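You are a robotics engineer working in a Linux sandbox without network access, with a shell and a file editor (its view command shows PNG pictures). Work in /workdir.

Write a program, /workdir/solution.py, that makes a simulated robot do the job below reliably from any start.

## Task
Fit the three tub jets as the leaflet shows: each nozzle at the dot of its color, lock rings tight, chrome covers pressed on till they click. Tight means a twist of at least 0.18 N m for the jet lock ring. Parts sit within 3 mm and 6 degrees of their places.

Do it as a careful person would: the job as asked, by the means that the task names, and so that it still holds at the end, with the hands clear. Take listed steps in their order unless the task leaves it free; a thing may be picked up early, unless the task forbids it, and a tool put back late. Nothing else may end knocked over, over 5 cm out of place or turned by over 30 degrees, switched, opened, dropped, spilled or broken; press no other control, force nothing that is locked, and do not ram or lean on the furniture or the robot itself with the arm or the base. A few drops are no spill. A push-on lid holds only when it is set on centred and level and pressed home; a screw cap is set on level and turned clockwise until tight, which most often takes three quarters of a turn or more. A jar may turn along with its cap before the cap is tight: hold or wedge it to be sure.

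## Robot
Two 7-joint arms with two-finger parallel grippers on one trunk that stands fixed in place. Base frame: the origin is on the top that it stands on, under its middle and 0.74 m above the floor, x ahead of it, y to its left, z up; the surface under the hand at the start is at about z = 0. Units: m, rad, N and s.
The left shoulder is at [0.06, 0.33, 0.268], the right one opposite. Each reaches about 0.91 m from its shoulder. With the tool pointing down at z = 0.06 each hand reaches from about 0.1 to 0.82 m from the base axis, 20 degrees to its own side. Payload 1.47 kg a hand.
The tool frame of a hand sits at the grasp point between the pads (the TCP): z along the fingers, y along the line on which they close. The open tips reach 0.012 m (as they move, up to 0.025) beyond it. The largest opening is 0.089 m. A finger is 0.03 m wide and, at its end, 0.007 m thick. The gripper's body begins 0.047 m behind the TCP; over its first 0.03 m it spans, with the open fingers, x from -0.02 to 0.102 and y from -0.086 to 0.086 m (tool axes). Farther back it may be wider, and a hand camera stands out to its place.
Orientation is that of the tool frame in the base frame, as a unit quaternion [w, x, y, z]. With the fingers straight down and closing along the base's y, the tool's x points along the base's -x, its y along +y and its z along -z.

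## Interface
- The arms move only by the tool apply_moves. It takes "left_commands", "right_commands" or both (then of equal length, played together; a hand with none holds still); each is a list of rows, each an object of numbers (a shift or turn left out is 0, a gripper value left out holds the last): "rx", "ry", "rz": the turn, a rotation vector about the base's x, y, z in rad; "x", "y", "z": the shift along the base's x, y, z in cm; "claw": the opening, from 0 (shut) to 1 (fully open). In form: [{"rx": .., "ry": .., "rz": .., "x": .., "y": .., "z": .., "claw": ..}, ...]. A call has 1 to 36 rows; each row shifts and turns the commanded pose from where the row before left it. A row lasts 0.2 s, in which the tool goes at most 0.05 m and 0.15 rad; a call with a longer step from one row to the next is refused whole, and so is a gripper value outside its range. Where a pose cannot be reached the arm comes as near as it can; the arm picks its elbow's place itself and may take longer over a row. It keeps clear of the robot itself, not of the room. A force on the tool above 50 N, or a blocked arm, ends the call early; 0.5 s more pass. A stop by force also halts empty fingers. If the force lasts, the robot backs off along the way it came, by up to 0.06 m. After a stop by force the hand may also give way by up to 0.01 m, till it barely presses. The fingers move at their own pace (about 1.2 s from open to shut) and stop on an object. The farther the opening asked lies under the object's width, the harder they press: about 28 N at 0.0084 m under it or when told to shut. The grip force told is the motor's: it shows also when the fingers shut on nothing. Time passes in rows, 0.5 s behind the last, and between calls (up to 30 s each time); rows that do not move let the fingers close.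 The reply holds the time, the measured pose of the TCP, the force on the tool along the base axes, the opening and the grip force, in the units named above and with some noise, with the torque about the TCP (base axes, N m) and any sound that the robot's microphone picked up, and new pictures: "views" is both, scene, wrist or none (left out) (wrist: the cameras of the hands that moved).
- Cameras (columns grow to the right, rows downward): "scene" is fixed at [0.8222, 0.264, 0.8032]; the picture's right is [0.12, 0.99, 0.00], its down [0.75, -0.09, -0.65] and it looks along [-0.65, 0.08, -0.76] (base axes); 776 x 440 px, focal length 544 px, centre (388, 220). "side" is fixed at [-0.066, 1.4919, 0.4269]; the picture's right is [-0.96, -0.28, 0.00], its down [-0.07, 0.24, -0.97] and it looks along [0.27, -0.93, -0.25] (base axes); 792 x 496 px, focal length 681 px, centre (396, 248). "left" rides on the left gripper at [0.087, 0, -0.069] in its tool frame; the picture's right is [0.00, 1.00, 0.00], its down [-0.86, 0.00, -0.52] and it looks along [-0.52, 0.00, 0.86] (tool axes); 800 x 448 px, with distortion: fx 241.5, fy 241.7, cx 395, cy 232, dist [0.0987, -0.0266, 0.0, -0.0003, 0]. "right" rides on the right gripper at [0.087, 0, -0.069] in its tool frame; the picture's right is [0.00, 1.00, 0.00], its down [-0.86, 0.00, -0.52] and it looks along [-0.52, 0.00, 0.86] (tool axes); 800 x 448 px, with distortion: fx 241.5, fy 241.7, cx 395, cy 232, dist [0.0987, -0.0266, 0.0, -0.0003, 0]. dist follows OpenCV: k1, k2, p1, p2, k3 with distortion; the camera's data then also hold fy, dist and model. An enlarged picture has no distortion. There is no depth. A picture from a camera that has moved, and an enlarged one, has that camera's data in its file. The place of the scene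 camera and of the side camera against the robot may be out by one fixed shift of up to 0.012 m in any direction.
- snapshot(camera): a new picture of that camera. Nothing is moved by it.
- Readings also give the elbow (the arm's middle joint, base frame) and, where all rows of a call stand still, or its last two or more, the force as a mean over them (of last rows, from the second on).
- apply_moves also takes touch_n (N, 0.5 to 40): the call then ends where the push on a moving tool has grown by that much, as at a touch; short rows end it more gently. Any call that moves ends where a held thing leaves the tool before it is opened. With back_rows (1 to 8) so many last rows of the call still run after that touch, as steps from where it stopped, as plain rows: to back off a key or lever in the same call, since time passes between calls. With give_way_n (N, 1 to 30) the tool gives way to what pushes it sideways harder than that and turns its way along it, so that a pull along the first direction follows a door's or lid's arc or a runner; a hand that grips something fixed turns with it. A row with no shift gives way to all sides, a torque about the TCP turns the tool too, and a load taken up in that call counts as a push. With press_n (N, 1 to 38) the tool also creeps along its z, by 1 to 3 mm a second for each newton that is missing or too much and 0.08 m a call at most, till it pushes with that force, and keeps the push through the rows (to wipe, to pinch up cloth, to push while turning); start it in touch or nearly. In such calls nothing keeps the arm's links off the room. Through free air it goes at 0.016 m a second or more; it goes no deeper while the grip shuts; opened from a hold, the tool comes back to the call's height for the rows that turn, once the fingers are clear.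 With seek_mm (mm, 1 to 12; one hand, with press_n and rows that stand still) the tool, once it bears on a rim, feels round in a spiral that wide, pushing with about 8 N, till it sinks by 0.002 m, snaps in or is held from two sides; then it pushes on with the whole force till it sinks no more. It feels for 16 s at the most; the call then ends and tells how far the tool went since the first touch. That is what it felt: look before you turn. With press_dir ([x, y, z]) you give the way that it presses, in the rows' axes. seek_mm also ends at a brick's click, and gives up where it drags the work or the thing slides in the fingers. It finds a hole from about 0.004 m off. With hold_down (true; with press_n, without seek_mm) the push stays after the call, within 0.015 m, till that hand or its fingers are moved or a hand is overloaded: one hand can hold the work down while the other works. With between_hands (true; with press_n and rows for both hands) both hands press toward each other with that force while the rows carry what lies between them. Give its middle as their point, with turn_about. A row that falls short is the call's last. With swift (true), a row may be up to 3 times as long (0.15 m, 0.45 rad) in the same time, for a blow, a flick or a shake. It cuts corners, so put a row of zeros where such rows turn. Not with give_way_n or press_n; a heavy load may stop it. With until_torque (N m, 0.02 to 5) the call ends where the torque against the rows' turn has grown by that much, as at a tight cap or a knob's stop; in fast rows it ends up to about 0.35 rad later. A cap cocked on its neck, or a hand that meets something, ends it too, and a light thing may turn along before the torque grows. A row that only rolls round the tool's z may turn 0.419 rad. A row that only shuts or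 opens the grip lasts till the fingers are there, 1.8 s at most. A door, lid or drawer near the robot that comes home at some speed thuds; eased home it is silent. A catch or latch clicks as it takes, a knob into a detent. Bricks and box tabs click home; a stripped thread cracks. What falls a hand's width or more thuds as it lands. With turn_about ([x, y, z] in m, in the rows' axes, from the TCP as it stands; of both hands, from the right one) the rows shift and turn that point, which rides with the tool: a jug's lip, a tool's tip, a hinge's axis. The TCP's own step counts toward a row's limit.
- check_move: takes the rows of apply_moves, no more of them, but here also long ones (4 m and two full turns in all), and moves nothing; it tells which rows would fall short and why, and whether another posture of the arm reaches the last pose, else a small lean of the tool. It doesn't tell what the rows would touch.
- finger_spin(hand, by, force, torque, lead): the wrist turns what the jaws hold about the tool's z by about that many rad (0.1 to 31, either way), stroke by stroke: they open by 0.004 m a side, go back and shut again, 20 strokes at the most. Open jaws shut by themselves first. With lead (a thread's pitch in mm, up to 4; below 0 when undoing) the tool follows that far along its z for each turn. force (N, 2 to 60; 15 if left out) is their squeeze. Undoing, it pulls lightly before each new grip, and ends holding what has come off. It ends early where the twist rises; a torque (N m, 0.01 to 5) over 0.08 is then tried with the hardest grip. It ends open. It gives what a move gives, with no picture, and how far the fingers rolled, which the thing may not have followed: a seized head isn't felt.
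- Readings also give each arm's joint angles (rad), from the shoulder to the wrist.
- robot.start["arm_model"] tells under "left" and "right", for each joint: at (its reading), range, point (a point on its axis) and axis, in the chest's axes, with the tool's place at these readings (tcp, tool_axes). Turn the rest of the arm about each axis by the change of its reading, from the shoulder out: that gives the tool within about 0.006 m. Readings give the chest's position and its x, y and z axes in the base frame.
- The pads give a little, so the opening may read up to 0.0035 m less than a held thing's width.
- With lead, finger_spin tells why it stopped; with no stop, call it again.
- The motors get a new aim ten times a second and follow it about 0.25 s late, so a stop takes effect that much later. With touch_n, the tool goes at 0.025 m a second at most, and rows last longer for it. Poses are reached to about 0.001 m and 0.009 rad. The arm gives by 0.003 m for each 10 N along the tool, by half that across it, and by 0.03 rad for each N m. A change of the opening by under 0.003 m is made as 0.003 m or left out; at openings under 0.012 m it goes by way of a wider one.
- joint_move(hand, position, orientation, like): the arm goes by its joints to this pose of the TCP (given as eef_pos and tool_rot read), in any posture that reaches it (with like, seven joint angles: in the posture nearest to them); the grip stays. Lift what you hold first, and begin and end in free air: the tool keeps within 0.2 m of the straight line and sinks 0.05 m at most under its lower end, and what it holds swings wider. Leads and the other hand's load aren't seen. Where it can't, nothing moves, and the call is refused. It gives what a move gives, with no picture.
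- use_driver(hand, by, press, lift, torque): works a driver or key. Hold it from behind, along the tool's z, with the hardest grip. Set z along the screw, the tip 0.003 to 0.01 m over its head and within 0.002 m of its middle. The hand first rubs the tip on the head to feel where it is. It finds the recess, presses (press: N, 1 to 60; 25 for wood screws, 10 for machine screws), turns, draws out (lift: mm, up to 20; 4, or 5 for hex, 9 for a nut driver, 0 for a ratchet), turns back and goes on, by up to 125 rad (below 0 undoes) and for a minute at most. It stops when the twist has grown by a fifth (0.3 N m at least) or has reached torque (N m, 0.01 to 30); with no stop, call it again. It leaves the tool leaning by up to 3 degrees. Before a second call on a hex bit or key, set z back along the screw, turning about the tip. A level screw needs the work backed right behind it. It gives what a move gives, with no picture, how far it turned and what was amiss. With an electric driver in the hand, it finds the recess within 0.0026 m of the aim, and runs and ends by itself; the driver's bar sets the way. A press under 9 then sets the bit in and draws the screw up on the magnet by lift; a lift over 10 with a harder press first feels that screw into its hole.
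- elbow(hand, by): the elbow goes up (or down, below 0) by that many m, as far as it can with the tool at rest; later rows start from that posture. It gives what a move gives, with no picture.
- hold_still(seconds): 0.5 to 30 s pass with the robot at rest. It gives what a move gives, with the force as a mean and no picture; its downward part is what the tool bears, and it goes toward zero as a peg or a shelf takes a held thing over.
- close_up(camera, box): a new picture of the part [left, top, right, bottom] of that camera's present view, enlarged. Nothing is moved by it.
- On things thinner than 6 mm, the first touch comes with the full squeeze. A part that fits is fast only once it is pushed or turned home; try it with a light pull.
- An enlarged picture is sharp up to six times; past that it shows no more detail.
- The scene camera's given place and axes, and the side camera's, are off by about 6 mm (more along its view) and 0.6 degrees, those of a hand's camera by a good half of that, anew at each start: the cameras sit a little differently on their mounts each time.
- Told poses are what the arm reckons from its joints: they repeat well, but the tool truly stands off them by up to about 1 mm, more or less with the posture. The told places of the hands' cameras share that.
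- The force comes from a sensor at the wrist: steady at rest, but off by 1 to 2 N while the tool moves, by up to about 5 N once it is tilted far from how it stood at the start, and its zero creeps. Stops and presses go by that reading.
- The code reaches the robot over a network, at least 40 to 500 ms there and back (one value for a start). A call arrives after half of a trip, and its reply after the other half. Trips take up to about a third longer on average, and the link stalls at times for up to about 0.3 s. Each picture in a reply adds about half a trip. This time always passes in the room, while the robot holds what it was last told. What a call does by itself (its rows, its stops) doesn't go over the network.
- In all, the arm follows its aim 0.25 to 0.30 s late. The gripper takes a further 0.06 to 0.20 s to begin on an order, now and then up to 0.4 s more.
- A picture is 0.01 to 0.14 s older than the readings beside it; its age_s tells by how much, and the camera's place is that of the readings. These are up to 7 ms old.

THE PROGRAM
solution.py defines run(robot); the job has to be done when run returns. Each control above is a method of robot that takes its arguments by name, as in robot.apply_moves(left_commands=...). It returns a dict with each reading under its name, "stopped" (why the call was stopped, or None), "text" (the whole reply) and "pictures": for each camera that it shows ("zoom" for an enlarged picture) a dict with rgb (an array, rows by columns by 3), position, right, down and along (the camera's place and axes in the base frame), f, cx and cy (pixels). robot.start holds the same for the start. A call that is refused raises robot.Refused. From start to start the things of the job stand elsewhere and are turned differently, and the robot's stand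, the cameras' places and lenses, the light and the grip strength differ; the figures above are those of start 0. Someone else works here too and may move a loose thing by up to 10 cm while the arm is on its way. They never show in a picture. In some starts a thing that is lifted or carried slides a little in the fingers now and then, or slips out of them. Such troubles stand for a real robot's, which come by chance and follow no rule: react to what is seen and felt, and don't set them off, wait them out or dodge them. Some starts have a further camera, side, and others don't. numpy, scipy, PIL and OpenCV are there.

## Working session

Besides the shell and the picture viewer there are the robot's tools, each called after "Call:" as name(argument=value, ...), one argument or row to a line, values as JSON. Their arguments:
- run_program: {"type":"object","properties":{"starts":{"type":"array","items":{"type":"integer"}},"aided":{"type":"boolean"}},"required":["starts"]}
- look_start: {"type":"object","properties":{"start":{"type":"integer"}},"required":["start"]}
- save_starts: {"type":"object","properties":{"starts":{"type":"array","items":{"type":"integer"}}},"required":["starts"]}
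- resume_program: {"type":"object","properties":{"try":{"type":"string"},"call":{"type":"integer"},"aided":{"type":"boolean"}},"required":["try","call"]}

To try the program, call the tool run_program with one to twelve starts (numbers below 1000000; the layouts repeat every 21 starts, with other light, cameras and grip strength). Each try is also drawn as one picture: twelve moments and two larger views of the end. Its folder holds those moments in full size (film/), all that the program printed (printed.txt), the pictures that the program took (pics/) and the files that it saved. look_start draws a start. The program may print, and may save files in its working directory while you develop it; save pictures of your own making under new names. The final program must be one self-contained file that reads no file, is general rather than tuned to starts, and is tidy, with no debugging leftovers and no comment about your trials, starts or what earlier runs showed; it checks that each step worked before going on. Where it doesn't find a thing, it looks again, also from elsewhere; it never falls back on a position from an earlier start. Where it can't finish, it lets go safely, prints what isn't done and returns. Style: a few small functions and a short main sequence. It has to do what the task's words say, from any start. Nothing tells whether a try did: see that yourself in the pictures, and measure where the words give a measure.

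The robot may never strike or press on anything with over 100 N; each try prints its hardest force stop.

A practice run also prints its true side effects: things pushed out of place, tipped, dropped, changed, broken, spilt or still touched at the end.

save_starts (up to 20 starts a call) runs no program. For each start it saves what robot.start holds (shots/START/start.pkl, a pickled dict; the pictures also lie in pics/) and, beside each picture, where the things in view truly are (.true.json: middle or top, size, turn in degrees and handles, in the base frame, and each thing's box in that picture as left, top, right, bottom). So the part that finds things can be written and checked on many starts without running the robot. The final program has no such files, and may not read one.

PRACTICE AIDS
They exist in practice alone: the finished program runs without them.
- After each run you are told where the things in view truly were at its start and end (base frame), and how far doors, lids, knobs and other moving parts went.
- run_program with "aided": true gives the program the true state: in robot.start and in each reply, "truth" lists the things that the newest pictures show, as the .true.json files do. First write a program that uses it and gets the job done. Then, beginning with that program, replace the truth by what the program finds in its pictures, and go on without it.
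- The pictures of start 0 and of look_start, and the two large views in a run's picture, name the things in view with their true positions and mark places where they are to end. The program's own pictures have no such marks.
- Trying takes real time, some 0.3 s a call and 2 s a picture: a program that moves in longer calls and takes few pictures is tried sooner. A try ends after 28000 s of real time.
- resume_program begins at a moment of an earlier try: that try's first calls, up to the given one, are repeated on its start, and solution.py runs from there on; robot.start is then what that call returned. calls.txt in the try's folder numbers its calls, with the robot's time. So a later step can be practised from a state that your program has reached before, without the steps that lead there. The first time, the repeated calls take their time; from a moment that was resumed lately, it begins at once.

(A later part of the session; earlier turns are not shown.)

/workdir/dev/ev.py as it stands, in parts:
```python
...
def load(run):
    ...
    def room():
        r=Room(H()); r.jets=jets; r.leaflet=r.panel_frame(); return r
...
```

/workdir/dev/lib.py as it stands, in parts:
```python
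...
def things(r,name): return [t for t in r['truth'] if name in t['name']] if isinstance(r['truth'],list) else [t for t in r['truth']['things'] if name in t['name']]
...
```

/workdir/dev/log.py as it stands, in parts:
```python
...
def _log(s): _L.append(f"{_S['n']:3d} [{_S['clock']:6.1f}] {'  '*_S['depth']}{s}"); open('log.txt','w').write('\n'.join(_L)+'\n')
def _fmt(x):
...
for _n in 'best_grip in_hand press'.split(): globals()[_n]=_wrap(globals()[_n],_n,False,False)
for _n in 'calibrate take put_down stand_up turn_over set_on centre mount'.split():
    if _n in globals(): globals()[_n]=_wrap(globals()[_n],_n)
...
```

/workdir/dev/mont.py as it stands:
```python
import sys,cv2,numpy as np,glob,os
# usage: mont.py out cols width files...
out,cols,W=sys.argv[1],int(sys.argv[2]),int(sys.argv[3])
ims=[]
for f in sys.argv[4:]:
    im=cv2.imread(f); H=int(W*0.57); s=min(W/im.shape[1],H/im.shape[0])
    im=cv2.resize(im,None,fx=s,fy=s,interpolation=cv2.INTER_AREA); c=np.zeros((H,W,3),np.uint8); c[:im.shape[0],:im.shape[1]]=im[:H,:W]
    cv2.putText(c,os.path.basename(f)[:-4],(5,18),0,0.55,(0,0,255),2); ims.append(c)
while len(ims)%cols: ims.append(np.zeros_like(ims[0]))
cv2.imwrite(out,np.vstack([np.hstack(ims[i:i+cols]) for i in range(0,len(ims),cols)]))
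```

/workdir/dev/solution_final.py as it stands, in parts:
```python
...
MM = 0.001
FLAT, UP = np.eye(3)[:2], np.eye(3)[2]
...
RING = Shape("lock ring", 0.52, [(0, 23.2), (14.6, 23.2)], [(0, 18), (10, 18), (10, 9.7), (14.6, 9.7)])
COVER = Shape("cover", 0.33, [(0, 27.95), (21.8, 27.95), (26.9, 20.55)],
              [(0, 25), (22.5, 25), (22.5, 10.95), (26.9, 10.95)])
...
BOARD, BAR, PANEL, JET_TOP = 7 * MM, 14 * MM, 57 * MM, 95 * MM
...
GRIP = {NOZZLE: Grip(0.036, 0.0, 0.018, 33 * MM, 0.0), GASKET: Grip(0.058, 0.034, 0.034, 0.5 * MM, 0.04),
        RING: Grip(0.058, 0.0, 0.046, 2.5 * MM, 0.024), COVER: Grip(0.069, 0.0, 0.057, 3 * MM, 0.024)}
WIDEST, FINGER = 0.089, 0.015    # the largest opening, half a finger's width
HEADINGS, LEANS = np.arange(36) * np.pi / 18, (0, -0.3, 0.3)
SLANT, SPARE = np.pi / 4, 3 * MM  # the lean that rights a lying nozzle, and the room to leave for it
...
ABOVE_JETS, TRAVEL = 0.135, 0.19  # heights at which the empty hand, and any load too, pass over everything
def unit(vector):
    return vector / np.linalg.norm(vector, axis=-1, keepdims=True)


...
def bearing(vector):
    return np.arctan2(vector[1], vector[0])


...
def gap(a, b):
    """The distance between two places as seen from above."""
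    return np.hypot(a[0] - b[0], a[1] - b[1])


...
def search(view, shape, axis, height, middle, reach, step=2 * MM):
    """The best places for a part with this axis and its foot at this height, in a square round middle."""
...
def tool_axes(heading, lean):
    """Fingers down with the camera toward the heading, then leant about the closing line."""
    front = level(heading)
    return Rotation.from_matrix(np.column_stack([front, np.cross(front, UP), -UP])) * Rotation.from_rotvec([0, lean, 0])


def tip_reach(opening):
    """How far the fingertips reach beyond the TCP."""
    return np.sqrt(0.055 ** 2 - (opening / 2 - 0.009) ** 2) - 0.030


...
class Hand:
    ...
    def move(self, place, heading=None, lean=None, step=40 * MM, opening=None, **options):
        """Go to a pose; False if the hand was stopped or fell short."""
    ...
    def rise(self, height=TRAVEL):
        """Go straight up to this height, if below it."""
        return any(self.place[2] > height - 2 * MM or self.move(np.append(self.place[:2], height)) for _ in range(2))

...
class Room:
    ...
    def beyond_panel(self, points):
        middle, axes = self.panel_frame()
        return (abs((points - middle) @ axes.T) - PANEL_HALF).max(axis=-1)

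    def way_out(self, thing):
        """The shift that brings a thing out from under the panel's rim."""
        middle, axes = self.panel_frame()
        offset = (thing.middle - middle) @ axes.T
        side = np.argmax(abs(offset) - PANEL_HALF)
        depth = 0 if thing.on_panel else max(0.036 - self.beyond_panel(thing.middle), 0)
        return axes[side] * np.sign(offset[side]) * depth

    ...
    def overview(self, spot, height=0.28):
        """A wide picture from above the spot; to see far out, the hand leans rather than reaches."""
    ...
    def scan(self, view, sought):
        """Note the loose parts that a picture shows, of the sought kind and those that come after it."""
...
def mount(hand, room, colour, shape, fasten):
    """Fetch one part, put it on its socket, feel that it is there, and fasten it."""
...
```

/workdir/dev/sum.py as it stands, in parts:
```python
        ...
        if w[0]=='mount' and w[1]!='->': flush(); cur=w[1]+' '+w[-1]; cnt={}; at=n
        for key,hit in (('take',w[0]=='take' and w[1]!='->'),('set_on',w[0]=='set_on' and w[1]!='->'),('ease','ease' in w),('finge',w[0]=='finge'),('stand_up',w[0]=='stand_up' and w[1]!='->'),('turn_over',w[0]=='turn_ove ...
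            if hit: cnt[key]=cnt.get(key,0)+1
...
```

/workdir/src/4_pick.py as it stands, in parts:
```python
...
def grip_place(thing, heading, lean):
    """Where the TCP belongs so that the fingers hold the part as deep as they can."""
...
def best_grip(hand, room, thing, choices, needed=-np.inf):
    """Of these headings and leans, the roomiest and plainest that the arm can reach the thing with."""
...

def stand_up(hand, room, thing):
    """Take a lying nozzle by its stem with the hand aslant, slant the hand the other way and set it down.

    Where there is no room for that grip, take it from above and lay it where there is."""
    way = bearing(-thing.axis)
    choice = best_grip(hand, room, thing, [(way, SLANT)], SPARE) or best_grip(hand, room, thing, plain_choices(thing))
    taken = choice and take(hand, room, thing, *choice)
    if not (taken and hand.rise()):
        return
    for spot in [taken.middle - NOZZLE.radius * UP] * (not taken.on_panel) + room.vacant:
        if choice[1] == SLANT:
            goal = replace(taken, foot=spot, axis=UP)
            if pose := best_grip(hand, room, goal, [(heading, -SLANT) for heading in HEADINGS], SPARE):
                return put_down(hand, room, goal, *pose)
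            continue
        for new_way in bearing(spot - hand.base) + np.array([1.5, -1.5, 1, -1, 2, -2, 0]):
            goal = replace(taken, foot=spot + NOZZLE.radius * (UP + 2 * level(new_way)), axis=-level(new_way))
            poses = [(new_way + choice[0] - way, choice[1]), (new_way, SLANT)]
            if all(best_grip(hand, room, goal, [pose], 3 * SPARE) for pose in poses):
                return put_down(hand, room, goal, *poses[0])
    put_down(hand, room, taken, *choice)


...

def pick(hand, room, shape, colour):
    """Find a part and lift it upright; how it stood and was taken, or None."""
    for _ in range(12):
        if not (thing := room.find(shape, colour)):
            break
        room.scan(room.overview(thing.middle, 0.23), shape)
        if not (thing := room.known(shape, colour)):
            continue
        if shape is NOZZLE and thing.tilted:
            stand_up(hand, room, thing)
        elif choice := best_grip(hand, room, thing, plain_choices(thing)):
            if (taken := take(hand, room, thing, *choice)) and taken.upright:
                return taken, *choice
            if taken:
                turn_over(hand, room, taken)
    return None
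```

```bash
cd /workdir; ls dev
```

```text
a.png
b.png
build.sh
c1.py
c2.py
c3.py
c4.py
cal0.py
common.py
data.py
drop.py
drops.py
e.py
e1.py
e10.py
e11.py
e12.py
e2.py
e3.py
e4.py
e5.py
e6.py
e7.py
e8.py
e9.py
ed.py
env.py
ev.py
f1.py
h1.py
h2.py
h3.py
ih.py
ih2.py
k1.py
k2.py
lg.sh
lib.py
log.py
m0.png
m1.png
m1.py
m2.png
m3.png
mk.sh
mont.py
montage.py
mounts.pkl
p.sh
pic.py
res.py
s1.py
s2.py
solution_final.py
src031
src033
src038
sum.py
t1.py
t2.py
truth.py
vis.py
x1.py
x2.py
x3.py
x4.py
x40.py
x5.py
x6.py
```

```bash
cd /workdir && cat dev/pic.py; python3 dev/pic.py 043_start95 2 640 61 63 66 76; python3 - <<'E'
import json,glob
f=sorted(glob.glob('/workdir/shots/0/**/*.true.json',recursive=True))
print(f[:5])
for t in json.load(open(f[0])) if isinstance(json.load(open(f[0])),list) else json.load(open(f[0])).get('things',[]):
    if 'panel' in t['name'] or 'board' in t['name']: print(t)
E
grep -c "take -> None" runs/043_start95/log.txt; grep -A7 "take <lock ring  \[3[12]" runs/043_start95/log.txt | grep -E "take <|touch" | cut -c1-170 | head -30; cat dev/drop.py; cat dev/res.py
```

```text
import sys,glob,os
# usage: pic.py run cols width k1 k2 ... (k-th zoom picture) -> dev/a.png
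fs=sorted(glob.glob(f'/workdir/runs/{sys.argv[1]}/pics/*_zoom.png'),key=lambda f:int(os.path.basename(f).split('_')[0]))
os.system(f"python3 /workdir/dev/mont.py /workdir/dev/a.png {sys.argv[2]} {sys.argv[3]} "+' '.join(fs[int(k)-1] for k in sys.argv[4:]))
['/workdir/shots/0/pics/000_left.true.json', '/workdir/shots/0/pics/000_right.true.json', '/workdir/shots/0/pics/000_scene.true.json', '/workdir/shots/0/pics/000_side.true.json']
25
359 [ 826.1]   take <lock ring  [320.3 320.    8.6] ax=[0. 0. 1.] s=0.74> 0.0000 0
364 [ 837.2]     apply 5 p=[319.7 319.7  78.5] w=0.0576 ff=0.0 F=[0.5, 0.8, 0.6] Tz=-0.02 row 2: touch 
370 [ 842.8]   take <lock ring  [320.1 319.6   8.7] ax=[0. 0. 1.] s=0.75> 0.0000 -0.3000
375 [ 854.5]     apply 5 p=[326.6 319.8  73.7] w=0.0576 ff=0.1 F=[0.0, 0.0, 0.7] Tz=0.0 row 4: touch 
381 [ 860.3]   take <lock ring  [320.  319.7   8.9] ax=[0. 0. 1.] s=0.73> 0.0000 0
386 [ 871.5]     apply 5 p=[319.6 319.4  78.7] w=0.0576 ff=0.0 F=[-0.2, 0.3, 0.4] Tz=-0.03 row 3: touch 
392 [ 877.1]   take <lock ring  [320.4 319.4   9.9] ax=[0. 0. 1.] s=0.74> 5.9341 0
397 [ 888.5]     apply 5 p=[320.6 319.1  78.7] w=0.058 ff=0.0 F=[-0.1, 0.1, 0.4] Tz=-0.03 row 2: touch 
447 [1003.2]   take <lock ring  [320.4 319.6   9.5] ax=[0. 0. 1.] s=0.72> 0.0000 0
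452 [1014.6]     apply 5 p=[320.1 319.5  78.6] w=0.0576 ff=0.1 F=[-0.2, 0.3, 0.5] Tz=-0.02 row 2: touch 
458 [1020.7]   take <lock ring  [320.3 319.6   9.1] ax=[0. 0. 1.] s=0.73> 0.0000 -0.3000
463 [1032.6]     apply 5 p=[326.9 319.1  73.6] w=0.0576 ff=0.1 F=[0.2, 0.2, -0.1] Tz=-0.02 row 4: touch 
469 [1038.8]   take <lock ring  [320.1 319.6   9.5] ax=[0. 0. 1.] s=0.72> 0.0000 0
474 [1050.3]     apply 5 p=[320.2 319.2  78.7] w=0.0576 ff=0.0 F=[-0.2, 0.4, 0.5] Tz=-0.02 row 2: touch 
480 [1056.4]   take <lock ring  [320.4 319.5   9.2] ax=[0. 0. 1.] s=0.72> 5.9341 0
485 [1068.1]     apply 5 p=[320.5 320.3  78.4] w=0.0576 ff=0.1 F=[0.3, 0.2, -0.1] Tz=-0.02 row 3: touch 
536 [1190.8]   take <lock ring  [320.4 319.6   8.8] ax=[0. 0. 1.] s=0.73> 0.0000 0
541 [1202.3]     apply 5 p=[319.7 319.4  78.4] w=0.0576 ff=0.2 F=[0.2, 0.3, 0.5] Tz=-0.02 row 2: touch 
547 [1208.4]   take <lock ring  [320.3 319.6   9. ] ax=[0. 0. 1.] s=0.72> 0.0000 -0.3000
552 [1220.3]     apply 5 p=[326.3 319.4  73.7] w=0.058 ff=0.1 F=[0.0, 0.5, 0.7] Tz=0.0 row 4: touch 
558 [1226.2]   take <lock ring  [320.6 319.5   9.5] ax=[0. 0. 1.] s=0.74> 0.0000 0
563 [1237.6]     apply 5 p=[320.6 319.6  78.7] w=0.0576 ff=0.4 F=[-0.2, 0.3, 0.5] Tz=-0.01 row 2: touch 
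569 [1243.5]   take <lock ring  [320.4 319.5   9.4] ax=[0. 0. 1.] s=0.73> 5.9341 0
574 [1255.2]     apply 5 p=[319.6 320.1  78.4] w=0.058 ff=0.6 F=[0.2, 0.5, 0.7] Tz=-0.03 row 3: touch 
624 [1376.0]   take <lock ring  [320.4 319.7   9.1] ax=[0. 0. 1.] s=0.72> 0.0000 0
629 [1387.4]     apply 5 p=[319.8 319.5  78.7] w=0.0576 ff=0.3 F=[0.0, 0.6, 0.4] Tz=-0.01 row 2: touch 
635 [1393.4]   take <lock ring  [320.2 319.6   9. ] ax=[0. 0. 1.] s=0.74> 0.0000 -0.3000
640 [1405.3]     apply 5 p=[325.8 319.7  73.8] w=0.0576 ff=0.3 F=[0.3, 0.5, 0.5] Tz=0.0 row 3: touch 
646 [1411.2]   take <lock ring  [320.  319.8   8.8] ax=[0. 0. 1.] s=0.74> 0.0000 0
651 [1422.8]     apply 5 p=[320.2 320.   78.7] w=0.0576 ff=0.3 F=[0.1, 0.8, 0.7] Tz=-0.05 row 3: touch 


# ======== practice only: let go of the part somewhere along its first carry
_D={'armed':False,'done':set(),'rng':None}
_hover=hover
def hover(hand, room, colour, height, lean):
    if _D['rng'] is None: _D['rng']=np.random.default_rng(int(abs(hand.mount).sum()*1e7)+_SEED)
    key=(colour,round(hand.opening,2) if hand.opening<0.025 or hand.opening>0.052 else _D['shape'])
    key=(colour,_D['shape'])
    if key not in _D['done'] and _D['shape'] in _KINDS:
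        _D['done'].add(key)
        jet=room.jets[colour]
        heading = bearing(jet.foot - hand.base) + 0.8
        spot, clear = jet.foot * [1, 1, 0] - 0.04 * level(heading), max(height, ABOVE_JETS)
        hand.rise(clear)
        rows=hand.path(spot+clear*UP,heading,lean,40*MM)
        k=int(_D['rng'].integers(0,len(rows)))
        rows=[dict(r) for r in rows[:k+2]]+[dict(STILL)]
        rows[k]['claw']=min(hand.opening+0.02,WIDEST)/WIDEST
        before=hand.robot.snapshot(camera='scene').get('truth') or []
        hand.send(rows); hand.adopt_pose(); hand.grip(GRIP[_D['shape']].shut); hand.send([STILL]*5)
        after=hand.robot.snapshot(camera='scene').get('truth') or []
        after+=[q for q in hand.robot.snapshot(camera='left').get('truth') or [] if q not in after and not any(q['name']==a['name'] and np.allclose(q['centre'],a['centre']) for a in after)]
        new=[q for q in after if ('jet' in q['name']) and not any(q['name']==b['name'] and np.linalg.norm(np.subtract(q['centre'],b['centre']))<0.003 for b in before)]
        mid=room.panel_frame()[0]
        _log(f"DROP {colour} {_D['shape'].name} row {k}/{len(hand.path(spot+clear*UP,heading,lean,40*MM))+k} at {_fmt(hand.tcp-mid)}: "+'; '.join(f"{q['name']} {_fmt(np.array(q['centre'])-mid)} tilt {q['tilt']}" for q in new))
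    return _hover(hand, room, colour, height, lean)
_mount=mount
def mount(hand, room, colour, shape, fasten):
    _D['shape']=shape
    return _mount(hand, room, colour, shape, fasten)
_KINDS=(NOZZLE,GASKET,RING,COVER); _SEED=0
# res.py RUN SOCKET|STEM body.py : builds solution.py for a resumed run, with the calibration of that run
import sys,re,glob
L=open(f'/workdir/runs/{sys.argv[1]}/log.txt').read()
mount=re.findall(r'camera mount (.*)',L)[-1]
jets={c:(float(x),float(y)) for c,x,y in re.findall(r'(\w+):<\w+ +\[ *([-\d.]+) +([-\d.]+)',re.findall(r'sockets .*',L)[-1])}
src=''.join(open(f).read() for f in sorted(glob.glob('/workdir/src/*.py')))+open('/workdir/dev/log.py').read()
body=''.join('    '+l+'\n' for l in sys.stdin.read().split('\n'))
open('/workdir/solution.py','w').write(src+f"\ndef _run(robot):\n    hand, room = _resumed(robot, {mount}, {jets}, {sys.argv[2]})\n"+body)
```

View /workdir/dev/a.png

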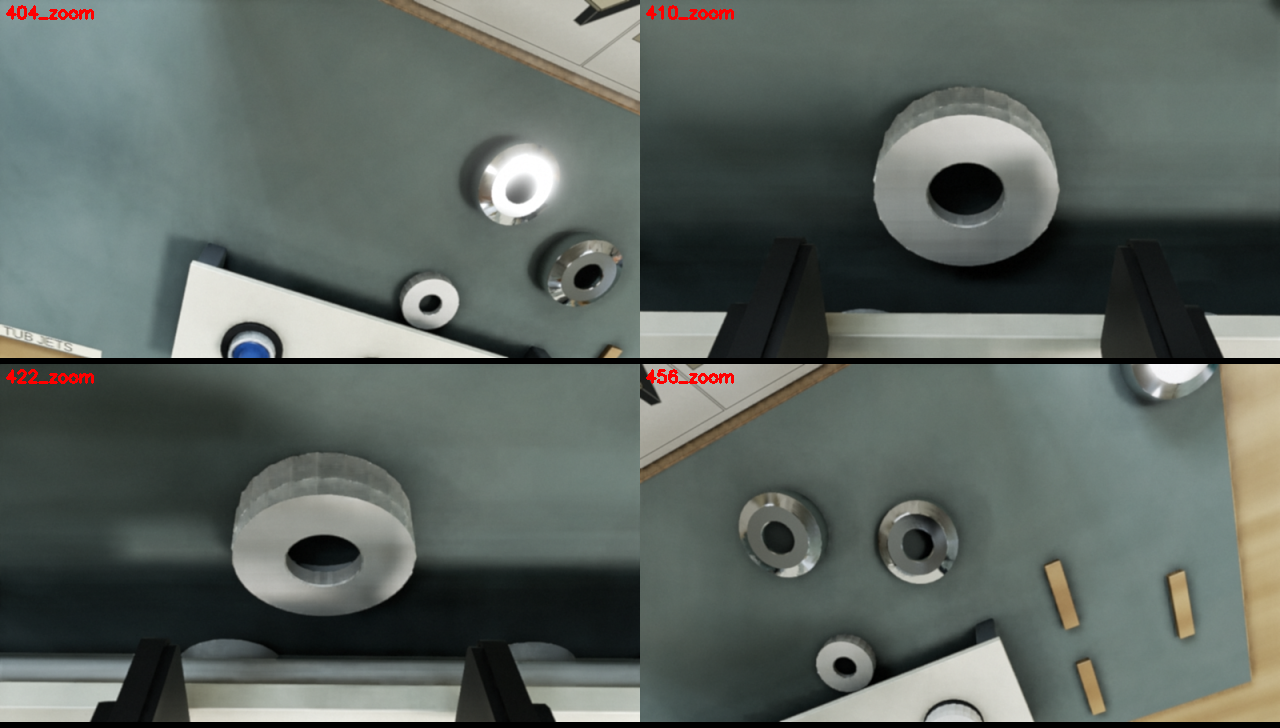

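```bash
cd /workdir && cat > dev/moved.py <<'E'
import glob,re,numpy as np
rows=[]
for f in sorted(glob.glob('runs/0*/log.txt')):
    run=int(f[5:8])
    if run not in (27,31,33,38,41,43): continue
    L=open(f).read().split('\n')
    P=r'<(nozzle|gasket|lock ring|cover) (\w*) ?\[ *([-\d.]+) +([-\d.]+) +([-\d.]+) *\]'
    socks=[l for l in L if 'sockets ' in l and '{}' not in l]
    if not socks: continue
    js=np.array([(float(x),float(y)) for x,y in re.findall(r'\w+:<\w+ +\[ *([-\d.]+) +([-\d.]+)',socks[-1])]); mid=js.mean(0)
    seen=[]
    for i,l in enumerate(L):
        if ' scan ' in l: seen+=[(i,m[0],np.array([float(m[2]),float(m[3])])) for m in re.findall(P,l)]
    takes=[]
    for i,l in enumerate(L):
        m=re.search('take '+P,l)
        if m:
            fit=next(k for k in L[i:] if ' fit ' in k); s=float(re.search(r's=([-\d.]+)',fit).group(1))
            takes.append((i,m.group(1),np.array([float(m.group(3)),float(m.group(4))]),s))
    for i,n,p,s in takes:
        if s<0.3:
            new=[q for j,k,q,t in takes if j>i and k==n and t>=0.3 and not any(a<i and b==n and np.linalg.norm(c-q)<8 for a,b,c in seen) and np.linalg.norm(q-p)<110]
            if new:
                q=new[0]; rows.append((max(abs(q-mid)-[58,162]),np.linalg.norm(q-p),n,p-mid,q-mid,f[5:-8]))
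for r in sorted(rows,key=lambda r:r[0]): print(f'beyond {r[0]:5.0f} moved {r[1]:4.0f} {r[2]:9} {r[3].round()} -> {r[4].round()} {r[5]}')
E
python3 dev/moved.py | head -50; python3 - <<'E'
import json
d=json.load(open('/workdir/shots/0/pics/000_scene.true.json'))
print(str(d)[:200])
E
grep -n "check" runs/043_start95/log.txt | head -3
```

```text
beyond     9 moved   91 lock ring [111.  50.] -> [ 67. -30.] 043_start95
beyond    27 moved   95 lock ring [150. 250.] -> [ 85. 181.] 043_start93
beyond    40 moved   85 lock ring [181. 161.] -> [ 98. 181.] 027_start23
beyond    42 moved   59 lock ring [144. 175.] -> [ 92. 204.] 041_start72
beyond    49 moved   69 lock ring [169.  76.] -> [107.  45.] 043_start96
beyond    72 moved   69 nozzle    [ 77. 237.] -> [130. 192.] 041_start82
beyond    81 moved   93 lock ring [113. 235.] -> [139. 146.] 031_start31
beyond    91 moved   82 lock ring [133. 144.] -> [149.  64.] 033_start53
beyond    93 moved   81 lock ring [165. 183.] -> [151. 104.] 038_start56
beyond   113 moved   82 cover     [ 157. -308.] -> [ 171. -228.] 033_start46
beyond   138 moved   96 cover     [ 172. -154.] -> [196. -61.] 043_start92
beyond   142 moved   69 lock ring [150. 250.] -> [200. 201.] 041_start74
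beyond   147 moved   73 lock ring [150. 249.] -> [205. 202.] 041_start77
beyond   149 moved   16 lock ring [-94. 294.] -> [-94. 311.] 027_start30
beyond   385 moved   61 nozzle    [-142.  487.] -> [-156.  547.] 038_start66
{'time_s': 0.0, 'things': [{'name': 'blue jet nozzle', 'centre': [0.22, 0.669, 0.035], 'size': [0.027, 0.027, 0.056], 'yaw': -157.0, 'tilt': 0, 'foot_top_z': [0.007, 0.063], 'box': [556, 209, 576, 237
```

```bash
cd /workdir && ls runs/043_start95/pics | wc -l; python3 - <<'E'
from PIL import Image
im=Image.open('/workdir/start0/pics/000_scene.png'); print(im.size)
import glob
im=Image.open(sorted(glob.glob('/workdir/shots/0/pics/*scene.png'))[0]).crop((280,130,620,300)).resize((1360,680),Image.LANCZOS); im.save('/workdir/dev/b.png')
E
```

```text
508
(776, 440)
```

View /workdir/dev/b.png

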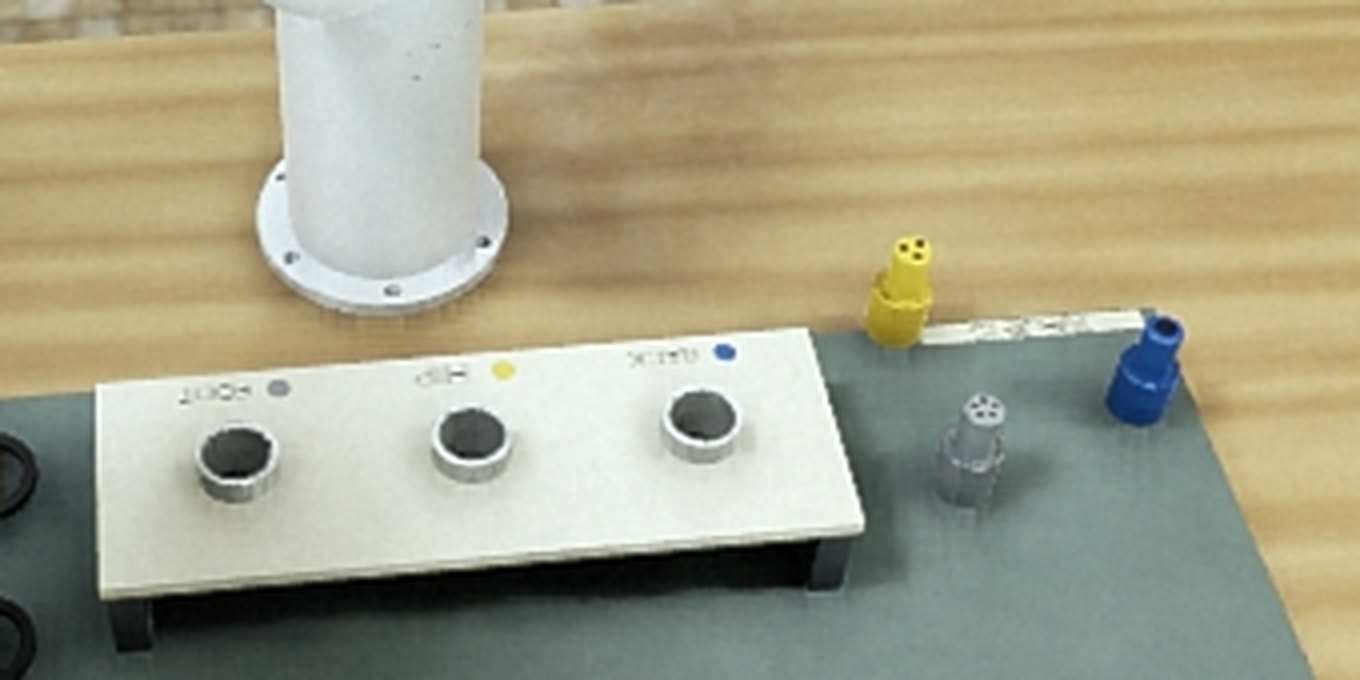

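```bash
cd /workdir && cp -r src dev/src043 && python3 - <<'E'
p='src/4_pick.py'
s=open(p).read()
new='''def draw_out(hand, room, thing):
    """Slide a part out from under the panel's rim, with the fingers leaning in as far as the rim lets them."""
    grip, out = GRIP[thing.shape], room.way_out(thing)
    if choice := best_grip(hand, room, thing, [(bearing(out), min(LEANS)), (bearing(-out), max(LEANS))]):
        place, fingers = grip_place(thing, *choice), tool_axes(*choice).apply(UP)
        at_rim, above = (place + fingers * (height - place[2]) / fingers[2] for height in (PANEL - 5 * MM, ABOVE_JETS))
        short = unit(out) * max(FINGER + SPARE - room.beyond_panel(at_rim), 0)
        if hand.move(above + short, *choice, opening=grip.open) and hand.move(place + short, step=4 * MM, touch_n=5):
            hand.grip(grip.shut)
            hand.move(place + short + out + MM * UP, step=4 * MM, touch_n=8)
            hand.grip(grip.open)
        room.misses.append((thing, *choice))
    room.things.remove(thing)
    room.last_seen[thing.shape] = thing.middle


def pick('''
s=s.replace('def pick(',new)
s=s.replace('''            stand_up(hand, room, thing)
        elif choice''','''            stand_up(hand, room, thing)
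        elif not (thing.tilted or thing.on_panel) and room.beyond_panel(thing.middle) < FINGER + SPARE:
            draw_out(hand, room, thing)
        elif choice''')
open(p,'w').write(s)
p='dev/log.py'
s=open(p).read().replace('stand_up turn_over','stand_up turn_over draw_out'); open(p,'w').write(s)
p='dev/sum.py'
s=open(p).read().replace("('put_down',","('draw_out',w[0]=='draw_out' and w[1]!='->'),('put_down',"); open(p,'w').write(s)
E
awk 'length>120' src/*.py
python3 dev/res.py 043_start95 STEM <<'E'
def where(shape, y):
    room.things = []
    room.scan(room.overview(np.array([0.40, y, 0]), 0.25), RING)
    t = min([t for t in room.things if t.shape is shape], key=lambda t: gap(t.middle, [0.33, y]), default=None)
    _log(f'WHERE {_fmt(t)} beyond {room.beyond_panel(t.middle) * 1000 if t else None}')
    return t
def shove(t, beyond):
    z = BOARD + 3 * MM + tip_reach(0.02)
    back = t.shape.radius * 0.85 + FINGER
    hand.rise(); hand.move(np.array([t.foot[0] + back + 0.008, t.foot[1], TRAVEL]), 0, 0, opening=0.02)
    hand.move(np.append(hand.place[:2], z), step=5 * MM, touch_n=5)
    hand.move(np.array([0.311 + beyond + back, t.foot[1], z]), step=3 * MM, touch_n=8)
    hand.move(hand.place + [0.01, 0, 0]); hand.rise()
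t = where(RING, 0.32)
for beyond in (None, 0.001, -0.007, -0.014, 0.016):
    if beyond is not None:
        shove(t, beyond); t = where(RING, 0.32)
    if not t: break
    draw_out(hand, room, t); t = where(RING, 0.32)
shove(t, 0.005); room.things = []; room.misses.clear()
mount(hand, room, 'blue', RING, screw_ring)
t = where(COVER, 0.305)
for beyond in (0.010, -0.004, -0.015):
    shove(t, beyond); t = where(COVER, t.foot[1])
    if not t: break
    draw_out(hand, room, t); t = where(COVER, t.foot[1])
if t: shove(t, 0.0)
room.things = []; room.misses.clear()
mount(hand, room, 'yellow', COVER, partial(click_cover, covered=[]))
hand.rise(0.25)
E
python3 -c "import solution"
```

```text
(no output)
```

Call:
resume_program(
  try="043_start95",
  call=356,
)

```text
start 95: the program ran to its end; ended at 1402 s after 243 calls; force stops 0; side effects: none; picture: runs/044_start95/film.png
truly, at the start (base frame, m): blue jet nozzle middle [0.296, 0.672, 0.035], turned -23.0 degrees; jet gasket middle [0.213, 0.135, 0.017], turned -90.0 degrees; yellow jet nozzle middle [0.189, 0.574, 0.035], turned -44.0 degrees; jet gasket middle [0.258, 0.05, 0.017], turned -90.0 degrees; grey jet nozzle middle [0.267, 0.553, 0.035], turned -107.0 degrees; jet gasket middle [0.303, 0.135, 0.017], turned -90.0 degrees; jet lock ring middle [0.403, 0.6, 0.015], turned -90.0 degrees; chrome jet cover middle [0.428, 0.305, 0.021], turned -72.0 degrees; jet lock ring middle [0.386, 0.494, 0.015], turned 78.0 degrees; chrome jet cover middle [0.386, 0.219, 0.021], turned 160.0 degrees; jet lock ring middle [0.364, 0.4, 0.015], turned -175.0 degrees; chrome jet cover middle [0.428, 0.032, 0.021], turned 96.0 degrees; jet panel middle [0.253, 0.35, 0.039], turned -90.0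 degrees; tub jets board middle [0.328, 0.35, 0.007], turned -90.0 degrees; tub jets leaflet middle [0.6, 0.35, 0.133], turned -90.0 degrees; teal pajama top middle [0.31, -0.228, 0.022], its own corners (two of the hem, then the upper outer ends) [[0.333, -0.279, 0.003], [0.304, -0.224, 0.002], [0.372, -0.196, 0.001], [0.195, -0.272, 0.002]], the middle of its top edge [0.275, -0.183, 0.002], 22% lying open
truly, at the end (base frame, m): blue jet nozzle middle [0.246, 0.45, 0.067], turned -15.0 degrees; jet gasket middle [0.223, 0.25, 0.059], turned -73.0 degrees; yellow jet nozzle middle [0.235, 0.35, 0.067], turned -59.0 degrees; jet gasket middle [0.246, 0.45, 0.059], turned -8.0 degrees; grey jet nozzle middle [0.223, 0.251, 0.067], turned -149.0 degrees; jet gasket middle [0.234, 0.35, 0.059], turned -45.0 degrees; jet lock ring middle [0.234, 0.35, 0.069], turned -95.0 degrees; chrome jet cover middle [0.433, 0.305, 0.021], turned -73.0 degrees; jet lock ring middle [0.222, 0.251, 0.069], turned 61.0 degrees; chrome jet cover middle [0.234, 0.35, 0.071], turned -123.0 degrees; jet lock ring middle [0.246, 0.449, 0.069], turned -120.0 degrees; chrome jet cover middle [0.428, 0.032, 0.021], turned 96.0 degrees; jet panel middle [0.234, 0.35, 0.039], turned -97.0 degrees; tub jets board middle [0.328, 0.35, 0.007], turned -90.0 degrees; teal pajama top middle [0.31, -0.228, 0.022], its own corners (two of the hem, then the upper outer ends) [[0.333, -0.279, 0.003], [0.304, -0.224, 0.002], [0.372, -0.196, 0.001], [0.195, -0.272, 0.002]], the middle of its top edge [0.275, -0.183, 0.002], 22% lying open; tub jets leaflet middle [0.6, 0.35, 0.133], turned -90.0 degrees
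```

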